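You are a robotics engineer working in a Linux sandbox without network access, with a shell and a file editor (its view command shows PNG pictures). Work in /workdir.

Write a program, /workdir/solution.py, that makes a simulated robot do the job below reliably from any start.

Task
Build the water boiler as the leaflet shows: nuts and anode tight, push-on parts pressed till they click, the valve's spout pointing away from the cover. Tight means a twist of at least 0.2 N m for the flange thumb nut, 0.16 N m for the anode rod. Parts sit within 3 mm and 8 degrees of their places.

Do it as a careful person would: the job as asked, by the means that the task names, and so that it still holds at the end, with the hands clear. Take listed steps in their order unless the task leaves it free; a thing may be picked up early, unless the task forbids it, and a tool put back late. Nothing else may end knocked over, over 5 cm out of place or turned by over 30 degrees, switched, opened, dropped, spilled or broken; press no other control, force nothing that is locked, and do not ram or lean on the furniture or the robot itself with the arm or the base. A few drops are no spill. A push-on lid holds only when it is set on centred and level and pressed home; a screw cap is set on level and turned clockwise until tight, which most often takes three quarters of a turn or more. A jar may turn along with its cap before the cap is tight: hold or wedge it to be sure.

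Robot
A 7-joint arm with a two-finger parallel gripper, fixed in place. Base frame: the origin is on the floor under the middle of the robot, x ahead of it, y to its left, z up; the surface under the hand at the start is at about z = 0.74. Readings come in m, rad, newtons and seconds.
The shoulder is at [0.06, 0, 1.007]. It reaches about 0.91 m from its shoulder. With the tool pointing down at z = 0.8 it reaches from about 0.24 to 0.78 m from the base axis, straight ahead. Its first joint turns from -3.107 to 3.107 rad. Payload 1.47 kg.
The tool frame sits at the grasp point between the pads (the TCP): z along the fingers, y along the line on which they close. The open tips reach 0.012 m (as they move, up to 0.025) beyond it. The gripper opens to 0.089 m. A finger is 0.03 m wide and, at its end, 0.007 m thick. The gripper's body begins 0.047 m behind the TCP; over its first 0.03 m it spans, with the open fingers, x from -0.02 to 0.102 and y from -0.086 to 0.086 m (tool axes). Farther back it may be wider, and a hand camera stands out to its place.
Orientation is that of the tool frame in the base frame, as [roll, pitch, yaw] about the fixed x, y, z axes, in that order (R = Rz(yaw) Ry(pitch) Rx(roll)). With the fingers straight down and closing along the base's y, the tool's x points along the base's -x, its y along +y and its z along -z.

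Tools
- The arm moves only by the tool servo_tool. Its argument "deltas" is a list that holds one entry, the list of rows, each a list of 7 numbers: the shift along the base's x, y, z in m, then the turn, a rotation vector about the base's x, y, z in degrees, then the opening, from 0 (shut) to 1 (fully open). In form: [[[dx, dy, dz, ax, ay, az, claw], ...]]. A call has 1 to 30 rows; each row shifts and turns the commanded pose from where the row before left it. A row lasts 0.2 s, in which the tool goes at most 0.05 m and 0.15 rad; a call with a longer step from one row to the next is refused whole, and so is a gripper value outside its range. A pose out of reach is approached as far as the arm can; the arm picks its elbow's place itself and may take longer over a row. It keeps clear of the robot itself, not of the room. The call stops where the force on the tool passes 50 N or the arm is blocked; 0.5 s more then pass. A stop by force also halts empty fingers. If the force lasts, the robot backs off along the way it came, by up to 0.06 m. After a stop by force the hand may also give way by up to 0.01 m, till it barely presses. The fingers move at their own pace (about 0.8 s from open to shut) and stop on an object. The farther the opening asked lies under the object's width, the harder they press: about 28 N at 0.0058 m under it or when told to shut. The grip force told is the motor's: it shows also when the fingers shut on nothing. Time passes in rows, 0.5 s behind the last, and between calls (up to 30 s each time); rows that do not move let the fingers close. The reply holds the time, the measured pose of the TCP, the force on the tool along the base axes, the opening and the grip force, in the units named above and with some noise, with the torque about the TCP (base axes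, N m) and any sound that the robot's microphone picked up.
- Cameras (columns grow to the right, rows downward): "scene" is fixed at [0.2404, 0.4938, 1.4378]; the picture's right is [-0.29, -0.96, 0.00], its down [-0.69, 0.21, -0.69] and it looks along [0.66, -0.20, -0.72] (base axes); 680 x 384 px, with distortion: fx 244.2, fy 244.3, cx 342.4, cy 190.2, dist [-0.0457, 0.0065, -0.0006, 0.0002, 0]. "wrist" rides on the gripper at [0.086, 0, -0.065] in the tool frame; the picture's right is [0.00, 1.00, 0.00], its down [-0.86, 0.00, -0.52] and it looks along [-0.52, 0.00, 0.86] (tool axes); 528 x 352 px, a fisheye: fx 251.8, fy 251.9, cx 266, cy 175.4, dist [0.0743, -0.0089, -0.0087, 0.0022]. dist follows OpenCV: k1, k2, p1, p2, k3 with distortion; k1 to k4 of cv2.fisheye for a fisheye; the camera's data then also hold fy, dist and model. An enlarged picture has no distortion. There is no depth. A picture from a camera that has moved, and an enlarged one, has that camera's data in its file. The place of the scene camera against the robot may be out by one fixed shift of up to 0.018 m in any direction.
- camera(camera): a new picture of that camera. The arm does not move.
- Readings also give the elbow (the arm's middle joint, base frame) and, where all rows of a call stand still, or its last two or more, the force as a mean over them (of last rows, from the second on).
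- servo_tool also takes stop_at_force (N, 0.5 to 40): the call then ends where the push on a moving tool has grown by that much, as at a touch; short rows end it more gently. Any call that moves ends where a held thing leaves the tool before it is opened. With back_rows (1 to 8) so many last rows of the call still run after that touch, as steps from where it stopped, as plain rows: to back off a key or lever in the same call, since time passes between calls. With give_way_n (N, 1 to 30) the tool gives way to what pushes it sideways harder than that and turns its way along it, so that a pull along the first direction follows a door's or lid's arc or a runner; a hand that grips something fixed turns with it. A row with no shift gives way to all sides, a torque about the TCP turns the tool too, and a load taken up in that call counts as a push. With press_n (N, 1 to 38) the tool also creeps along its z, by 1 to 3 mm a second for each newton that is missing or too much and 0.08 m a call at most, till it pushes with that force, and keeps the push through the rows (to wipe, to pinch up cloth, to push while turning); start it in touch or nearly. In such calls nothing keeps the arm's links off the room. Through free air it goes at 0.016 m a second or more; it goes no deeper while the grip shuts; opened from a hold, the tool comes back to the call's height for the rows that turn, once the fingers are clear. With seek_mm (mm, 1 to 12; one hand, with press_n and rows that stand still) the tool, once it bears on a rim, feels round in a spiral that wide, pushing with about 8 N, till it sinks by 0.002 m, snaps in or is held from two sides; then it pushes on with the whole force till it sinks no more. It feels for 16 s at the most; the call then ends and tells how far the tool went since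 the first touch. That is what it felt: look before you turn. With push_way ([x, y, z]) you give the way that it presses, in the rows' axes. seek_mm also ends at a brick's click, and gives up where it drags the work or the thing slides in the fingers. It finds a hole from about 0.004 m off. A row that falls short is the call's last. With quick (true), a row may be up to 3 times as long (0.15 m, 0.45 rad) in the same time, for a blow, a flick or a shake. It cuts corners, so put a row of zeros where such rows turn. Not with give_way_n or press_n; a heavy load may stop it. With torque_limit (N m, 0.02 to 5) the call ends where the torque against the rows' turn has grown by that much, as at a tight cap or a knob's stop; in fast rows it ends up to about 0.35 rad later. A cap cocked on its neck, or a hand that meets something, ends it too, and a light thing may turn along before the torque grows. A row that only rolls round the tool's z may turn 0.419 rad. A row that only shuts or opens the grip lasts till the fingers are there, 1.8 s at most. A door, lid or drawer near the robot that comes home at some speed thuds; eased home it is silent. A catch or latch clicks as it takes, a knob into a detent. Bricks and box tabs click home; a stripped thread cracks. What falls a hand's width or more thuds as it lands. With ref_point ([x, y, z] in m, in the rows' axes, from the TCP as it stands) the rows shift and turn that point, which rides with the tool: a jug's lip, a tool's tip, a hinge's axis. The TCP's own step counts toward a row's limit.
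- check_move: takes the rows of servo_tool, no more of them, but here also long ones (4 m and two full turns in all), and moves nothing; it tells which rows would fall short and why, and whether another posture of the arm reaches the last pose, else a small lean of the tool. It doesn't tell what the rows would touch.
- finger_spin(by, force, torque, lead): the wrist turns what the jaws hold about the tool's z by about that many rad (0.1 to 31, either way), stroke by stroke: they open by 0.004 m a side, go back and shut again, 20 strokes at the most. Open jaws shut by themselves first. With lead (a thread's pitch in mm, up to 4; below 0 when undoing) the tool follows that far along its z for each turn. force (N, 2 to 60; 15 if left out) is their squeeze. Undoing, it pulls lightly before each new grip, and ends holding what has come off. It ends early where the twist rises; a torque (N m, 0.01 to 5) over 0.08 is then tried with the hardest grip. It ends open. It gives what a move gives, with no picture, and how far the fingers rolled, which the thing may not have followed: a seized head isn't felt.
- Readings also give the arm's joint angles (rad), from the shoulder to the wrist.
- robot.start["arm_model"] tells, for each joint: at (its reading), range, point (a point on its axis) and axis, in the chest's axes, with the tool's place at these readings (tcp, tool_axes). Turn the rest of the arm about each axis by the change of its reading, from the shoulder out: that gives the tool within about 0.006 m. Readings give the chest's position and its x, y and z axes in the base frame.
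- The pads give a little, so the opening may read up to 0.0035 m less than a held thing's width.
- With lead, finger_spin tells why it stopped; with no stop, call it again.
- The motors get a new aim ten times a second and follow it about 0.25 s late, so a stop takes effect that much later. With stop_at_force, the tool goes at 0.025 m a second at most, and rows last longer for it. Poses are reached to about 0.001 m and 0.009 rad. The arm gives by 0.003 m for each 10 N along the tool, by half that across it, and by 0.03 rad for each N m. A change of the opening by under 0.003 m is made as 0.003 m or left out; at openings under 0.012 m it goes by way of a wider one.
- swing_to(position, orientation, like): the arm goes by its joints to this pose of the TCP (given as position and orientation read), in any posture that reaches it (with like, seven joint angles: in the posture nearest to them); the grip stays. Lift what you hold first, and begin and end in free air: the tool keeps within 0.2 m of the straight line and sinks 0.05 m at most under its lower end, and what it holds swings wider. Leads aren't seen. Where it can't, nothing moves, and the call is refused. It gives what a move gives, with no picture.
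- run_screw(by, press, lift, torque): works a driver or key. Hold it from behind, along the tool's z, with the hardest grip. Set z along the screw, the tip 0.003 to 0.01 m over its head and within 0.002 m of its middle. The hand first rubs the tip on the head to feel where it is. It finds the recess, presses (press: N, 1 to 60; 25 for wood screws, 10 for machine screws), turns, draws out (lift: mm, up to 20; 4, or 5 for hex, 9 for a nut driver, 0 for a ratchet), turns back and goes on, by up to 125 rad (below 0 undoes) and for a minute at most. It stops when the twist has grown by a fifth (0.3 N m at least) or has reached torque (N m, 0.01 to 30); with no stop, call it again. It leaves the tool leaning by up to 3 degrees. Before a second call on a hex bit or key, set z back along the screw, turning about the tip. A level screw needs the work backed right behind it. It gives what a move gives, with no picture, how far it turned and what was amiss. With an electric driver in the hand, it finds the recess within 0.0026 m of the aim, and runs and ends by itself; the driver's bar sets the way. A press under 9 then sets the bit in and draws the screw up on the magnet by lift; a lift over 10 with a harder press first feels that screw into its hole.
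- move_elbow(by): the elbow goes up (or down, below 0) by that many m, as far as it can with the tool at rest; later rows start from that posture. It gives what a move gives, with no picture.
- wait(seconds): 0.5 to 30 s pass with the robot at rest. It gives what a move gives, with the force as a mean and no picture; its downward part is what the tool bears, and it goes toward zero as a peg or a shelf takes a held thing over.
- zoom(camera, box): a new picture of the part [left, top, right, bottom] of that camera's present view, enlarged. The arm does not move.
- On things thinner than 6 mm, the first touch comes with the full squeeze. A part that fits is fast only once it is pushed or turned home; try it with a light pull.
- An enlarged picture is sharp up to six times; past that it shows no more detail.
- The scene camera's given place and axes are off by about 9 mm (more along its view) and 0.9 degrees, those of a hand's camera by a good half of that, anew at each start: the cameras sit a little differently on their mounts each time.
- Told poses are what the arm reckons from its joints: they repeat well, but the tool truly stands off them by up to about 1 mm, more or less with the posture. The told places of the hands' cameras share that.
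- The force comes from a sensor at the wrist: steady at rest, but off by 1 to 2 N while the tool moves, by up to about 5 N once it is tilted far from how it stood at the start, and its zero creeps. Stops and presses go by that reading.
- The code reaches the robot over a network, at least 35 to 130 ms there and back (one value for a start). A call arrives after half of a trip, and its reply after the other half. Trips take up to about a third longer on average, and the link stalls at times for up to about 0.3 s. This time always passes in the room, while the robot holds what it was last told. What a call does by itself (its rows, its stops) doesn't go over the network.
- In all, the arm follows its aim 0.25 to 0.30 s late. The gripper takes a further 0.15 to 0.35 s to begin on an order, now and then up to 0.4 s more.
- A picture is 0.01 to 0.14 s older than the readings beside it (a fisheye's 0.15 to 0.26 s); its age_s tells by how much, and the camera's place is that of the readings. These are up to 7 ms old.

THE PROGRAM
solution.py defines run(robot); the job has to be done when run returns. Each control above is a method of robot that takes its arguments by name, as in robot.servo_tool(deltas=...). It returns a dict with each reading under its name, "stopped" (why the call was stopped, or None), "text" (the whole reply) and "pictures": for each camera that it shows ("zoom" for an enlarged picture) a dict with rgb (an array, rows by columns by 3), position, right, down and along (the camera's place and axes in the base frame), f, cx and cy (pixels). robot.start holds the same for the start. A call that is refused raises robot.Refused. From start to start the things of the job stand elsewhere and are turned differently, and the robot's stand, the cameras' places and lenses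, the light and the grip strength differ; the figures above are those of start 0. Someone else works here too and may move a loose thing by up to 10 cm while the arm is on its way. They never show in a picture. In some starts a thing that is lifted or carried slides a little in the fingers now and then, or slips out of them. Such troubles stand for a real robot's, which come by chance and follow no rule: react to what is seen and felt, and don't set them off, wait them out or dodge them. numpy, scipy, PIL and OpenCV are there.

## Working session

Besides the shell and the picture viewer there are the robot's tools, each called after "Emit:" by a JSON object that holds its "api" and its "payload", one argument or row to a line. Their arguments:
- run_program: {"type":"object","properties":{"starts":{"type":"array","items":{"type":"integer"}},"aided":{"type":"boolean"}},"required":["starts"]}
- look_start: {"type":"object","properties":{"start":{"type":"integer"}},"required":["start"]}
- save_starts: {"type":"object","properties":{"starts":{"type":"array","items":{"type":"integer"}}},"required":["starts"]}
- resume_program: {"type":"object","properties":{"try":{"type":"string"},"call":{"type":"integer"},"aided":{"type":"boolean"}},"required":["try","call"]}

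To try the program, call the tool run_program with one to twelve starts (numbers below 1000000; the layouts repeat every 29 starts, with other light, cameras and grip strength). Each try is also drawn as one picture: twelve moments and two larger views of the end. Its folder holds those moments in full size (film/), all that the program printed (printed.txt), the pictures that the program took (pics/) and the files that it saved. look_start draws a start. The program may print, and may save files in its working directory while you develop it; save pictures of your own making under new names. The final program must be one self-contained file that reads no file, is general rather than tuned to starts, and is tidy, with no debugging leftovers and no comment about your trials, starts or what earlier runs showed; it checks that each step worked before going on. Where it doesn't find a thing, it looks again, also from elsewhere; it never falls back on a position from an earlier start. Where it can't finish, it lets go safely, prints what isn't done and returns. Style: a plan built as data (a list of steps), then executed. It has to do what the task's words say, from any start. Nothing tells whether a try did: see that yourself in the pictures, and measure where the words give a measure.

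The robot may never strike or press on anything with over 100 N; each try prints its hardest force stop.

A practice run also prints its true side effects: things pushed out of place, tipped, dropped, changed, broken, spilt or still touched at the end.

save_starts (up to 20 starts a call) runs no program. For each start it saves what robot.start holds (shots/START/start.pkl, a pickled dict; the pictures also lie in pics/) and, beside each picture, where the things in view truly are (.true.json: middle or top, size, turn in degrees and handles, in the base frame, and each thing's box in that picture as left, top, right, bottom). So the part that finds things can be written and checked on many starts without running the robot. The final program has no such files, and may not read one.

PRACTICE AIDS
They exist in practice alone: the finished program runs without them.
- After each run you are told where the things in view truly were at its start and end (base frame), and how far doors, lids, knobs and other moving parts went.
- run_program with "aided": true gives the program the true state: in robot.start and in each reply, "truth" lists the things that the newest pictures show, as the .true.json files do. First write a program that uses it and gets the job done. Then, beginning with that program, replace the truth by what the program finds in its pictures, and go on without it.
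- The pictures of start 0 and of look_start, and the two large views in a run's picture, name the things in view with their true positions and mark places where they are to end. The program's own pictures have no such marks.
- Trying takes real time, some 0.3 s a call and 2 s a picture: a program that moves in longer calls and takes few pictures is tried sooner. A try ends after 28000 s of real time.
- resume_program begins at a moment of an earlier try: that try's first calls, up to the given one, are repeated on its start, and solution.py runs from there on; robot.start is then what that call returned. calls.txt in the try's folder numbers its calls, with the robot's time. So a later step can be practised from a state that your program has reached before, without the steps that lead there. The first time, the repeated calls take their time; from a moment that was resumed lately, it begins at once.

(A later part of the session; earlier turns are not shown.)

View /workdir/v/a.png

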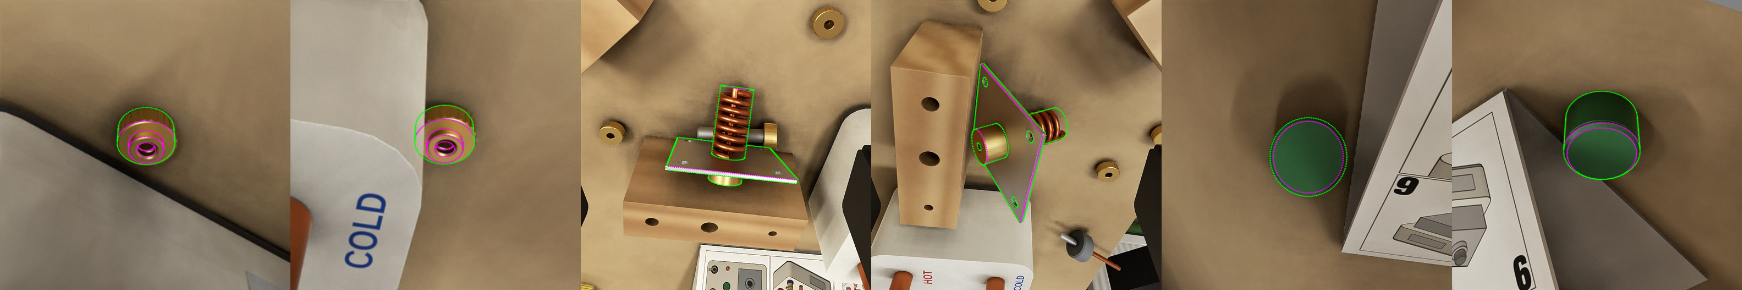

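```bash
cd /workdir && python3 - <<'E'
from ed import *
sub('src/70_plan.py',('''    for solid in (shape.solids[k] for k in HANDLES.get(kind, [0])):
        line =''','''    if kind == "element" and abs(axis[2]) < 0.6:
        plate = shape.solids[0]
        edge = max((level(k * np.pi / 2) for k in range(4)), key=lambda way: way @ pose[2, :3])
        line = apply(pose @ plate.place, np.outer(plate.half[0] - np.arange(25) * MM, edge))
        yield from ((side * axis, 2 * plate.half[2], line) for side in (-1, 1))
    for solid in (shape.solids[k] for k in HANDLES.get(kind, [0])):
        line ='''))
sub('src/80_build.py',('''                yield [poses[row][k] for k in np.argsort(costs[row]) if costs[row, k] <= costs[row].min() + 0.7]
''','''                yield [poses[row][k] for k in np.argsort(costs[row]) if costs[row, k] <= costs[row].min() + 0.7]
        as_it_lies = shift(*-thing.middle[:2], -thing.skin[:, 2].min()) @ thing.pose
        for drop, spot in itertools.product(DROPS, spots[:4]):
            yield [standing_at(*spot, TABLE_Z + drop, yaw) @ as_it_lies for yaw in spins]
'''),('''    def put_aside(self):''','''    def draw_out(self, thing):
        """Slides a thing that cannot be gripped into the open, under the shut fingers; returns whether there is a way."""
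        arm, relief, tips = self.arm, self.scene.relief(thing), hand_at(0).tips
        judge, skin = GraspPlanner(arm, relief, thing, []), thing.skin
        top, goal = skin[skin[:, 2] > skin[:, 2].max() - MM].mean(0), np.r_[self.scene.free_spots(thing)[0], TABLE_Z]
        ways = sorted((0.05 * level(angle * DEG) for angle in range(0, 360, 20)), key=lambda way: 5 * norm(top + way - goal) + sum(
            (relief.room(skin + share * way, margin) < -3 * MM).mean() * weight for share in (0.3, 1) for margin, weight in ((2, 9), (20, 1))))
        attitudes = [hand_down(yaw * DEG, lean * DEG) for lean in (0, 15, -15, 30, -30, 45) for yaw in range(0, 360, 20)]
        tools = [shift(*top - min(apply(a, tips * [a[2, 0] != 0, 0, 1]), key=lambda tip: tip[2])) @ a for a in attitudes]
        for way, tool in itertools.product(ways[:4], tools):
            if all(np.isfinite(judge.cost_at(shift(*share * way) @ tool, np.eye(4), 0)) for share in (0, 0.5, 1)):
                thing.disturbed, arm.opening = True, 0.0
                self.travel(shift(z=0.02) @ tool)
                arm.weigh()
                self.lower(0.026, 2)
                arm.relax()
                arm.rows([np.r_[way / 12, 0, 0, 0]] * 12, press_n=3, push_way=[0, 0, -1], stop_at_force=10)
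                arm.lose_aim()
                self.rise(0.04)
                return True
        return False

    def put_aside(self):'''),('''                if not moved_away[-1]:
''','''                if not moved_away[-1] and (moved_away.count(None) > 2 or not self.locate(thing) or not self.draw_out(thing)):
'''))
sub('ex/t_plan.py',("    B.take,B.set_down,B.locate=","    B.travel=lambda g:(_ for _ in ()).throw(Trouble(f'draw out lean {lean(g)}'))\n    B.take,B.set_down,B.locate="))
E
python3 ex/t_plan.py 020:5:1218 020:2:469 020:2:313
```

```text
020:5:1218 nut
   take nut tilt 180 lean -5 -5 cost 6.3 w 26.6 [-4.8  0.  15.1] -> tilt 180 z 0 28s
   take nut tilt 180 lean 60 -30 cost 8.3 w 26.6 [-5.9  0.  19.7] -> tilt 90 z 4 36s
   take nut tilt 90 lean -30 60 cost 5.7 w 26.6 [-12.1   0.   28.1] -> tilt 0 z 4 37s
   take nut tilt 0 lean 0 0 cost 0.9 w 26.6 [ 0.   0.  26.8] -> tilt 0 z 135 39s
020:2:469 element
    draw out lean 0 13s
020:2:313 anode cap
    no way was found to take the anode cap 2s
```

```bash
cd /workdir && python3 - <<'E'
from ed import *
swap('src/80_build.py','        attitudes = [hand_down(yaw * DEG, lean','        for way, tool in','''        leans = [0 * UP] + [lean * DEG * level(angle * DEG) for lean in (15, 30, 45) for angle in range(0, 360, 45)]
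        tools = [shift(*top) @ turn(*lean) @ hand_down(yaw * DEG) for lean in leans for yaw in range(0, 360, 20)]
        tools = [shift(*top + summit(-apply(tool, tips))) @ tool for tool in tools]
''')
sub('src/80_build.py',('top, goal = skin[skin[:, 2] > skin[:, 2].max() - MM].mean(0), ','top, goal = summit(skin), '))
sub('src/00_head.py',('''def standing_at(''','''def summit(points):
    """The middle of the highest points."""
    return points[points[:, 2] > points[:, 2].max() - MM].mean(0)


def standing_at('''))
E
python3 ex/t_plan.py 020:2:313
cat > ex/r3.py <<'E'
PLAN[:]=PLAN[-4:]
def _after(B,r,*a):
    for kind in ('anode cap','nut','anode'):
        t=max(B.scene.of_kind(kind),key=lambda t:t.trust)
        try:
            B.locate(t); a=t.middle; G['R'].verbose=True; ok=B.draw_out(t); G['R'].verbose=False; B.locate(t); print('DRAWN',kind,ok,((t.middle-a)/MM).round(),round(tilt(t.pose)/DEG))
        except Trouble: G['R'].verbose=False; B.recover()
_wrap(Builder,'survey',post=_after)
E
./mk.sh ex/hook.py ex/r3.py
```

```text
020:2:313 anode cap
    no way was found to take the anode cap 3s
```

Emit:
{"api": "run_program", "payload": {
  "starts": [9,12,20,26],
  "aided": true
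}}

```text
start 9: the program ran to its end; ended at 704 s after 472 calls; force stops 0; side effects: none; picture: runs/022_start9/film.png
truly, at the start (base frame, m): boiler tank middle [0.394, 0.362, 0.812], turned -52.0 degrees; flange gasket middle [0.427, 0.069, 0.746], turned 40.0 degrees; heating element middle [0.54, -0.043, 0.794], turned -45.0 degrees; insulating bush middle [0.248, 0.286, 0.746], turned 76.0 degrees; insulating bush middle [0.074, 0.52, 0.746], turned -167.0 degrees; insulating bush middle [0.139, 0.694, 0.746], turned 5.0 degrees; insulating bush middle [0.214, 0.477, 0.746], turned -40.0 degrees; red pipe collar middle [0.076, 0.671, 0.745], turned 61.0 degrees; blue pipe collar middle [0.158, 0.319, 0.745], turned -173.0 degrees; flange thumb nut middle [0.516, 0.062, 0.747], turned -96.0 degrees; flange thumb nut middle [0.653, 0.266, 0.747], turned -174.0 degrees; flange thumb nut middle [0.753, 0.161, 0.747], turned -30.0 degrees; flange thumb nut middle [0.314, 0.168, 0.747], turned 9.0 degrees; rod thermostat middle [0.744, 0.034, 0.759], turned -165.0 degrees; terminal cover middle [0.285, 0.618, 0.779], turned -59.0 degrees; thermostat knob middle [0.038, 0.618, 0.749], turned -49.0 degrees
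truly, at the end (base frame, m): boiler tank middle [0.393, 0.362, 0.812], turned -52.0 degrees; flange gasket middle [0.427, 0.069, 0.746], turned 40.0 degrees; heating element middle [0.54, -0.043, 0.794], turned -45.0 degrees; insulating bush middle [0.248, 0.286, 0.746], turned 76.0 degrees; insulating bush middle [0.074, 0.52, 0.746], turned -167.0 degrees; insulating bush middle [0.139, 0.694, 0.746], turned 5.0 degrees; insulating bush middle [0.214, 0.477, 0.746], turned -40.0 degrees; red pipe collar middle [0.507, 0.297, 0.845], turned 133.0 degrees; blue pipe collar middle [0.428, 0.234, 0.845], turned 179.0 degrees; flange thumb nut middle [0.516, 0.062, 0.747], turned -96.0 degrees; flange thumb nut middle [0.653, 0.266, 0.747], turned -174.0 degrees; flange thumb nut middle [0.753, 0.161, 0.747], turned -30.0 degrees; flange thumb nut middle [0.294, 0.202, 0.747], turned 9.0 degrees; rod thermostat middle [0.744, 0.034, 0.759], turned -165.0 degrees; terminal cover middle [0.285, 0.618, 0.779], turned -59.0 degrees; thermostat knob middle [0.038, 0.618, 0.749], turned -49.0 degrees

start 12: the program ran to its end; ended at 730 s after 510 calls; force stops 0; side effects: none; picture: runs/022_start12/film.png
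truly, at the start (base frame, m): boiler tank middle [0.506, 0.128, 0.812], turned -91.0 degrees; flange gasket middle [0.7, -0.177, 0.746], turned -84.0 degrees; heating element middle [0.408, -0.315, 0.794], turned -87.0 degrees; insulating bush middle [0.328, 0.401, 0.746], turned -41.0 degrees; insulating bush middle [0.277, 0.462, 0.746], turned -57.0 degrees; insulating bush middle [0.439, 0.41, 0.746], turned 18.0 degrees; red pipe collar middle [0.372, 0.623, 0.745], turned 37.0 degrees; blue pipe collar middle [0.613, 0.523, 0.745], turned 95.0 degrees; flange thumb nut middle [0.507, -0.226, 0.747], turned 0.0 degrees; flange thumb nut middle [0.334, 0.005, 0.747], turned 4.0 degrees; flange thumb nut middle [0.641, -0.353, 0.747], turned -141.0 degrees; flange thumb nut middle [0.55, -0.428, 0.747], turned 23.0 degrees; rod thermostat middle [0.526, -0.283, 0.759], turned 116.0 degrees; terminal cover middle [0.658, 0.422, 0.779], turned 102.0 degrees; thermostat knob middle [0.408, 0.344, 0.749], turned -27.0 degrees; anode rod middle [0.53, -0.169, 0.751], turned 166.0 degrees
truly, at the end (base frame, m): boiler tank middle [0.506, 0.128, 0.812], turned -91.0 degrees; flange gasket middle [0.7, -0.177, 0.746], turned -84.0 degrees; heating element middle [0.408, -0.315, 0.794], turned -87.0 degrees; insulating bush middle [0.328, 0.401, 0.746], turned -41.0 degrees; insulating bush middle [0.277, 0.462, 0.746], turned -57.0 degrees; insulating bush middle [0.439, 0.41, 0.746], turned 18.0 degrees; red pipe collar middle [0.556, 0.006, 0.845], turned 21.0 degrees; blue pipe collar middle [0.455, 0.007, 0.845], turned 33.0 degrees; flange thumb nut middle [0.507, -0.226, 0.747], turned 0.0 degrees; flange thumb nut middle [0.357, -0.035, 0.747], turned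 4.0 degrees; flange thumb nut middle [0.641, -0.353, 0.747], turned -141.0 degrees; flange thumb nut middle [0.55, -0.428, 0.747], turned 23.0 degrees; rod thermostat middle [0.526, -0.283, 0.759], turned 116.0 degrees; terminal cover middle [0.658, 0.422, 0.779], turned 102.0 degrees; thermostat knob middle [0.408, 0.344, 0.749], turned -27.0 degrees; anode rod middle [0.509, -0.153, 0.751], turned -171.0 degrees

start 20: the program ran to its end; ended at 622 s after 443 calls; force stops 0; side effects: none; picture: runs/022_start20/film.png
truly, at the start (base frame, m): boiler tank middle [0.422, -0.022, 0.812], turned 11.0 degrees; flange gasket middle [0.692, -0.43, 0.746], turned -89.0 degrees; heating element middle [0.382, -0.478, 0.794], turned -83.0 degrees; insulating bush middle [0.373, 0.189, 0.746], turned -137.0 degrees; insulating bush middle [0.271, 0.15, 0.746], turned -20.0 degrees; insulating bush middle [0.44, 0.348, 0.746], turned 135.0 degrees; insulating bush middle [0.298, 0.234, 0.746], turned -71.0 degrees; red pipe collar middle [0.239, 0.351, 0.745], turned 156.0 degrees; blue pipe collar middle [0.356, 0.404, 0.745], turned 52.0 degrees; flange thumb nut middle [0.619, -0.287, 0.747], turned -110.0 degrees; flange thumb nut middle [0.333, -0.245, 0.747], turned -175.0 degrees; flange thumb nut middle [0.418, -0.209, 0.747], turned -66.0 degrees; flange thumb nut middle [0.552, -0.143, 0.747], turned -69.0 degrees; rod thermostat middle [0.658, -0.176, 0.759], turned 157.0 degrees; terminal cover middle [0.595, 0.43, 0.779], turned -167.0 degrees; thermostat knob middle [0.451, 0.232, 0.749], turned -89.0 degrees
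truly, at the end (base frame, m): boiler tank middle [0.422, -0.022, 0.812], turned 11.0 degrees; flange gasket middle [0.692, -0.43, 0.746], turned -89.0 degrees; heating element middle [0.382, -0.478, 0.794], turned -83.0 degrees; insulating bush middle [0.373, 0.189, 0.746], turned -137.0 degrees; insulating bush middle [0.271, 0.15, 0.746], turned -20.0 degrees; insulating bush middle [0.44, 0.348, 0.746], turned 135.0 degrees; insulating bush middle [0.298, 0.234, 0.746], turned -71.0 degrees; red pipe collar middle [0.533, 0.05, 0.845], turned 32.0 degrees; blue pipe collar middle [0.551, -0.049, 0.845], turned 64.0 degrees; flange thumb nut middle [0.627, -0.334, 0.747], turned -110.0 degrees; flange thumb nut middle [0.333, -0.245, 0.747], turned -175.0 degrees; flange thumb nut middle [0.418, -0.209, 0.747], turned -66.0 degrees; flange thumb nut middle [0.552, -0.143, 0.747], turned -69.0 degrees; rod thermostat middle [0.658, -0.176, 0.759], turned 157.0 degrees; terminal cover middle [0.595, 0.43, 0.779], turned -167.0 degrees; thermostat knob middle [0.451, 0.232, 0.749], turned -89.0 degrees

start 26: the program ran to its end; ended at 683 s after 459 calls; force stops 0; side effects: none; picture: runs/022_start26/film.png
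truly, at the start (base frame, m): boiler tank middle [0.401, 0.295, 0.812], turned -48.0 degrees; flange gasket middle [0.363, 0.115, 0.746], turned -134.0 degrees; heating element middle [0.699, -0.062, 0.794], turned -43.0 degrees; insulating bush middle [0.114, 0.484, 0.746], turned 148.0 degrees; insulating bush middle [0.243, 0.422, 0.746], turned -136.0 degrees; insulating bush middle [0.095, 0.602, 0.746], turned -11.0 degrees; insulating bush middle [-0.036, 0.524, 0.746], turned 32.0 degrees; red pipe collar middle [0.284, 0.176, 0.745], turned 150.0 degrees; blue pipe collar middle [0.148, 0.738, 0.745], turned 15.0 degrees; flange thumb nut middle [0.601, 0.068, 0.747], turned -28.0 degrees; flange thumb nut middle [0.795, 0.145, 0.747], turned -70.0 degrees; flange thumb nut middle [0.575, 0.347, 0.747], turned 57.0 degrees; flange thumb nut middle [0.616, 0.233, 0.747], turned -146.0 degrees; rod thermostat middle [0.487, 0.426, 0.759], turned -75.0 degrees; terminal cover middle [0.317, 0.563, 0.779], turned -53.0 degrees; thermostat knob middle [0.223, 0.683, 0.749], turned -101.0 degrees
truly, at the end (base frame, m): boiler tank middle [0.401, 0.295, 0.812], turned -48.0 degrees; flange gasket middle [0.363, 0.115, 0.746], turned -134.0 degrees; heating element middle [0.699, -0.062, 0.794], turned -43.0 degrees; insulating bush middle [0.114, 0.484, 0.746], turned 148.0 degrees; insulating bush middle [0.243, 0.422, 0.746], turned -136.0 degrees; insulating bush middle [0.095, 0.602, 0.746], turned -11.0 degrees; insulating bush middle [-0.036, 0.524, 0.746], turned 32.0 degrees; red pipe collar middle [0.52, 0.239, 0.845], turned -78.0 degrees; blue pipe collar middle [0.446, 0.171, 0.845], turned 101.0 degrees; flange thumb nut middle [0.601, 0.068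, 0.747], turned -28.0 degrees; flange thumb nut middle [0.795, 0.145, 0.747], turned -70.0 degrees; flange thumb nut middle [0.575, 0.347, 0.747], turned 57.0 degrees; flange thumb nut middle [0.653, 0.202, 0.747], turned -146.0 degrees; rod thermostat middle [0.487, 0.426, 0.759], turned -75.0 degrees; terminal cover middle [0.317, 0.563, 0.779], turned -53.0 degrees; thermostat knob middle [0.223, 0.683, 0.749], turned -101.0 degrees
```

```bash
cd /workdir && cp -al runs/022_* keep/; ./tr.sh 022; for s in 9 12 20 26; do echo "-- $s"; grep -E "DRAWN|SPOUT|LOOKS|ON PLACE|STUDY" runs/022_start$s/log.txt | cut -c1-130 | tr -s ' ' | tr '\n' ';'; echo; done; ./lg.sh 022 9 '=== valve' | grep -v "^ fit" | head -40; ls runs/022_start9
```

```text
9: The boiler is built.
12: The boiler is built.
  TROUBLE[339] the fingers did not close on the pipe cap as they should [attempt, put_on, fetch, take]
20: The boiler is built.
26: The boiler is built.
-- 9
 STUDY[142] anode cap views 5 trust 0.94 at [0.058 0.443 0.754] tilt 0 ;DRAWN anode cap True [-72. -6. 1.] 0; STUDY[186] nut views 5 trust 0.87 at [0.294 0.203 0.748] tilt 0 truth d[ 0. -1. -1.] tilt 0 yaw 9.0 z [0, 14];DRAWN nut True [-20. 35. 0.] 0; STUDY[229] anode views 5 trust 0.79 at [0.506 0.125 0.752] tilt 84 ;DRAWN anode True [-7. -3. 1.] 84; LOOKS HOME blue collar True; LOOKS HOME red collar True; LOOKS HOME pipe cap True; STUDY[375] valve views 5 trust 0.91 at [0.133 0.476 0.753] tilt 90 ; STUDY[426] valve views 5 trust 0.87 at [0.146 0.476 0.769] tilt 0 ; SPOUT[450] -0.5; LOOKS HOME valve True; SPOUT[471] -1.5;
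-- 12
 STUDY[136] anode cap views 5 trust 0.89 at [0.343 0.076 0.753] tilt 0 ; STUDY[180] anode cap views 5 trust 0.89 at [0.362 0.048 0.753] tilt 0 ;DRAWN anode cap True [ 19. -28. 0.] 0; STUDY[226] nut views 5 trust 0.77 at [ 0.357 -0.035 0.747] tilt 0 truth d[-0. -0. -0.] tilt 0 yaw 4.0 z [0, 14];DRAWN nut True [ 23. -41. -0.] 0; STUDY[269] anode views 5 trust 0.73 at [ 0.509 -0.153 0.751] tilt 85 truth d[-0. -0. -0.] tilt 85 yaw -171.0 z [-10, 32];DRAWN anode True [-21. 16. -1.] 85; LOOKS HOME blue collar True; LOOKS HOME red collar True; STUDY[363] pipe cap views 5 trust 0.83 at [0.455 0.479 0.754] tilt 0 ; LOOKS HOME pipe cap True; STUDY[443] valve views 5 trust 0.83 at [0.374 0.476 0.768] tilt 0 ; SPOUT[470] 8.5; SPOUT[484] 0.0; LOOKS HOME valve True; SPOUT[509] -1.0;
-- 20
 STUDY[150] anode cap views 5 trust 0.89 at [0.353 0.143 0.754] tilt 0 truth d[-0. -0. -1.] tilt 0 yaw 119.0 z [0, 26];DRAWN anode cap True [-27. 25. 2.] 0; STUDY[186] nut views 5 trust 0.82 at [ 0.627 -0.333 0.747] tilt 0 truth d[-0. -1. -0.] tilt 0 yaw -110.0 z [0, 14];DRAWN nut True [ 8. -47. -0.] 0; STUDY[213] anode views 5 trust 0.73 at [ 0.548 -0.396 0.752] tilt 85 ; STUDY[247] anode views 5 trust 0.72 at [ 0.512 -0.423 0.751] tilt 84 ;DRAWN anode True [-35. -26. -0.] 84; LOOKS HOME blue collar True; LOOKS HOME red collar True; LOOKS HOME pipe cap True; STUDY[389] valve views 5 trust 0.85 at [0.407 0.462 0.768] tilt 0 ; SPOUT[416] 0.0; LOOKS HOME valve True; SPOUT[442] -1.5;
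-- 26
 STUDY[152] anode cap views 5 trust 0.84 at [0.298 0.219 0.753] tilt 0 ;DRAWN anode cap True [ 35. -29. 0.] 0; STUDY[188] nut views 5 trust 0.80 at [0.653 0.202 0.746] tilt 0 truth d[0. 0. 1.] tilt 0 yaw -146.0 z [0, 14];DRAWN nut True [ 37. -31. -1.] 0; STUDY[220] anode views 5 trust 0.74 at [ 0.439 -0.045 0.75 ] tilt 83 ; STUDY[260] anode views 5 trust 0.74 at [ 0.444 -0.043 0.75 ] tilt 84 ;DRAWN anode True [ 5. 2. -0.] 84; LOOKS HOME blue collar True; LOOKS HOME red collar True; LOOKS HOME pipe cap True; STUDY[406] valve views 5 trust 0.80 at [0.02 0.573 0.767] tilt 0 ; SPOUT[432] -1.5; LOOKS HOME valve True; SPOUT[458] -1.0;
=== valve [322] t 479.9 cpu 54
 take[328] valve at [-0.084 0.652 0.752] tilt 89 lean 5 4 roll 0.0 cost 1.0 w 30.0 46.0 grip [-17. 0. 21.9] 
 held w 0.0295 27.4 f [-0.1 -0.1 -1.5] q [ 1.62 0.84 0.18 1.35 -0.08 0.91 -0.88]
 [344] sv {'stop_at_force': 4} f [0.4, -0.2, 0.3] w 0.0293 26.8 | stopped in row 4 touch
 foot [-220.5 -132.4 16.2]
 release[344] foot [-220.5 -132.4 16.2] tilt 89.7 f [ 0.4 -0.2 0.3] 
 [362] move_elbow {'by': 0.2} f [0.0, -0.1, 0.1] w 0.0888 0.0 | out of reach, approached as far as the arm can: row 1 
 [363] move_elbow {'by': 0.2} f [-0.1, -0.2, 0.0] w 0.0888 0.0 | out of reach, approached as far as the arm can: row 1 
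 [364] move_elbow {'by': 0.2} f [0.0, 0.0, 0.1] w 0.0888 0.1 | out of reach, approached as far as the arm can: row 1 
 STUDY[375] valve views 5 trust 0.91 at [0.133 0.476 0.753] tilt 90 
 take[375] valve at [0.133 0.476 0.753] tilt 90 lean 50 -40 roll 0.17 cost 4.2 w 30.0 46.0 grip [13.4 -0. 48.4] 
 held w 0.0295 27.7 f [ 0.2 0. -1.2] q [ 1.7 1.11 -0.23 0.98 -0.14 1.88 2.48]
 [392] sv {'stop_at_force': 4} f [0.1, 0.3, 0.4] w 0.0295 27.5 | stopped in row 5 touch
 foot [-247.7 -128.9 -0. ]
 release[392] foot [-247.7 -128.9 -0. ] tilt 0.3 f [0.1 0.3 0.4] 
 [397] move_elbow {'by': 0.2} f [-0.1, -0.1, -0.1] w 0.0888 0.1 | out of reach, approached as far as the arm can: row 1 
 [398] move_elbow {'by': 0.2} f [0.0, 0.0, 0.1] w 0.0888 0.1 | out of reach, approached as far as the arm can: row 1 
 [399] move_elbow {'by': 0.2} f [-0.1, -0.2, -0.1] w 0.0888 0.0 | out of reach, approached as far as the arm can: row 1 
 [414] move_elbow {'by': 0.2} f [-0.1, -0.1, 0.0] w 0.0888 0.1 | out of reach, approached as far as the arm can: row 1 
 [415] move_elbow {'by': 0.2} f [-0.1, -0.1, 0.1] w 0.0888 0.0 | out of reach, approached as far as the arm can: row 1 
 [416] move_elbow {'by': 0.2} f [0.0, -0.2, 0.1] w 0.0888 0.0 | out of reach, approached as far as the arm can: row 1 
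 STUDY[426] valve views 5 trust 0.87 at [0.146 0.476 0.769] tilt 0 
 take[426] valve at [0.146 0.476 0.769] tilt 0 lean 0 0 roll -0.0 cost 0.8 w 30.0 46.0 grip [-0. 0. 46.3] 
 held w 0.03 27.7 f [ 0.2 -0.1 -1.3] q [ 1.07 0.34 0.34 2.17 -0.18 0.66 -1.08]
 [442] sv {'stop_at_force': 5} f [0.7, 0.1, -5.9] w 0.03 27.4 | stopped in row 5 touch
 foot [122.8 -50.9 123.1]
 release[442] foot [122.8 -50.9 123.1] tilt 0.2 f [ 0.7 0.1 -5.9] 
 SPOUT[450] -0.5
 [455] sv {'stop_at_force': 5} f [-0.1, -0.3, 0.0] w 0.0 22.7 | stopped in row 11 touch
 nudge [-0. 0. -2.5] -> [-0.4 -0.7 2.7] z 940.2
 nudge [-0.1 -0.1 -2.5] -> [-1.2 -1. 6.4] z 940.2
 nudge [-0.2 -0.2 -2.5] -> [-0.9 -0.9 10.7] z 940.1
 nudge [-0.2 -0.2 -2.5] -> [-0.6 -0.8 13.4] z 939.6
 nudge [-0.1 -0.2 -2.5] -> [-1.2 -0.6 16.4] z 939.1
 [461] sv {} f [-2.4, -2.6, 15.3] w 0.0 21.9 | heard: snap 
 nudge [-0.2 -0.1 -2.5] -> [-2.4 -2.2 15. ] z 935.1
 nudge [0.9 0.8 6.8] -> [-1.3 -0.8 3.7] z 935.0
 LOOKS HOME valve True
 SPOUT[471] -1.5
The valve is in place.
calls.txt
film
film.png
log.txt
pics
printed.txt
rec.pkl
solution.py
```

View /workdir/runs/022_start9/film.png

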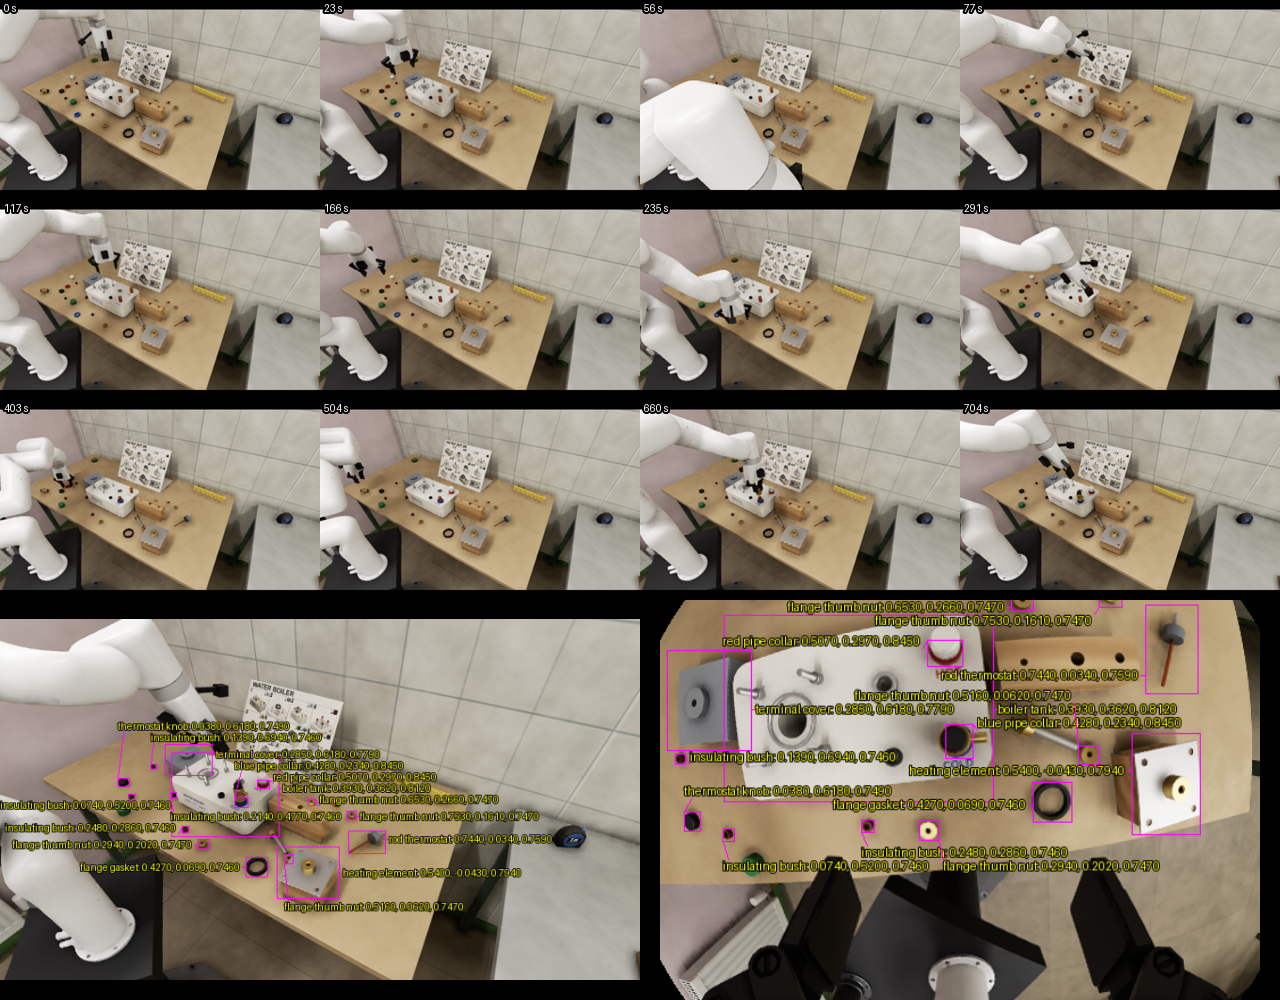

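```bash
cd /workdir && ./lg.sh 022 12 '=== pipe cap' 'STUDY' | head; ./lg.sh 022 12 'take.* valve .*tilt 0' 'SPOUT' | head -30; sed -n 335,342p runs/022_start12/calls.txt | cut -c1-200; python3 - <<'E'
exec(open('dev.py').read())
D=pickle.load(open('keep/022_start12/rec.pkl','rb'))
for n,t,p,q,f,w,ff in D['trace']:
    if 334<n<341: print(n,p[:3,3].round(3),f,w,ff)
E
```

```text
=== pipe cap [324] t 463.6 cpu 56
 take[330] pipe cap at [0.389 0.442 0.754] tilt 0 lean 0 0 roll 0.0 cost 0.6 w 30.2 46.2 grip [-0. 0. 34.3] 
 fit[334] take pipe cap d [-0.2 -0.4 -0.5] [ 0. 0. -0.] 0.68
TROUBLE[339] the fingers did not close on the pipe cap as they should ['attempt', 'put_on', 'fetch', 'g', 'take']
pipe cap: the fingers did not close on the pipe cap as they should.
 STUDY[363] pipe cap views 5 trust 0.83 at [0.455 0.479 0.754] tilt 0 
 take[443] valve at [0.374 0.476 0.768] tilt 0 lean 0 0 roll 0.0 cost 0.7 w 30.0 46.0 grip [-0. 0. 46.3] 
 fit[446] take valve d [-0.8 -0.6 -0.7] [0. 0. 0.] 0.82
 held w 0.0299 27.5 f [-0.4 0.1 -1.9] q [ 0.83 0.57 0.18 1.78 -0.13 0.8 0.58]
 fit[456] fit_held valve d [ 0.2 -0.5 -0.9] [0.3 0. 0. ] 0.78
 fit[457] look_at_tank tank d [ 0.7 -0.2 -0.1] [-0. 0. -0.1] 0.83
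 fit[457] look_at_tank tank d [ 0.7 -0.2 -0.1] [-0. 0. -0.1] 0.83
 fit[456] sight gasket d [ 0. 0.3 -0.2] [-0. 0. 0.] 0.77
 [459] sv {'stop_at_force': 5} f [-0.6, -0.3, -0.7] w 0.0297 26.4 | stopped in row 5 touch
 foot [122.7 -48.8 127.2]
 [460] sv {'stop_at_force': 5} f [-0.7, 0.1, 0.2] w 0.0297 26.3 | stopped in row 3 touch
 foot [123.1 -48.6 126.8]
 [461] sv {'press_n': 8, 'seek_mm': 3} f [0.0, -0.3, -2.7] w 0.0297 26.1 | went: [-0.0002, 0.0003, -0.0052] / stopped in row 10: it sank and bears again, or is held from two sides
 foot [122.8 -49.1 120.9]
 [462] sv {'stop_at_force': 5} f [0.2, -0.1, -4.1] w 0.0297 26.3 | stopped in row 2 touch
 foot [122.9 -49.3 119.9]
 release[462] foot [122.9 -49.3 119.9] tilt 0.7 f [ 0.2 -0.1 -4.1] 
 fit[470] look_at_tank tank d [ 0.6 -0.4 -0. ] [-0. -0. -0.] 0.82
 fit[470] look_at_tank tank d [ 0.6 -0.4 0. ] [-0. -0. -0.] 0.82
 fit[469] spout_error gasket d [ 0.5 1.1 -1.3] [0. 0. 0.] 0.82
 SPOUT[470] 8.5
335 477.3 s servo_tool
336 480.0 s servo_tool
337 481.4 s servo_tool
338 482.2 s servo_tool
339 483.6 s servo_tool
340 485.9 s servo_tool
341 487.3 s servo_tool
342 489.5 s servo_tool
335 [0.39  0.442 0.821] [-0.6  0.  -0.3] 0.046 0.0
336 [0.389 0.442 0.775] [-0.3 -0.3 -0.2] 0.046 0.1
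337 [0.389 0.442 0.775] [-0.4 -0.4  0. ] 0.022 0.0
338 [0.389 0.442 0.775] [-0.3 -0.3 -0.2] 0.022 0.1
339 [0.389 0.442 0.775] [-0.3 -0.2 -0.3] 0.046 0.1
340 [0.389 0.442 0.816] [-0.4  0.  -0.3] 0.046 0.1
```

```bash
cd /workdir && sed -i "s/if name not in('zoom','camera','check_move')/if name not in('zoom','camera','check_move','move_elbow')/" ex/devrun.py
./mk.sh ex/hook.py
```

```text
(no output)
```

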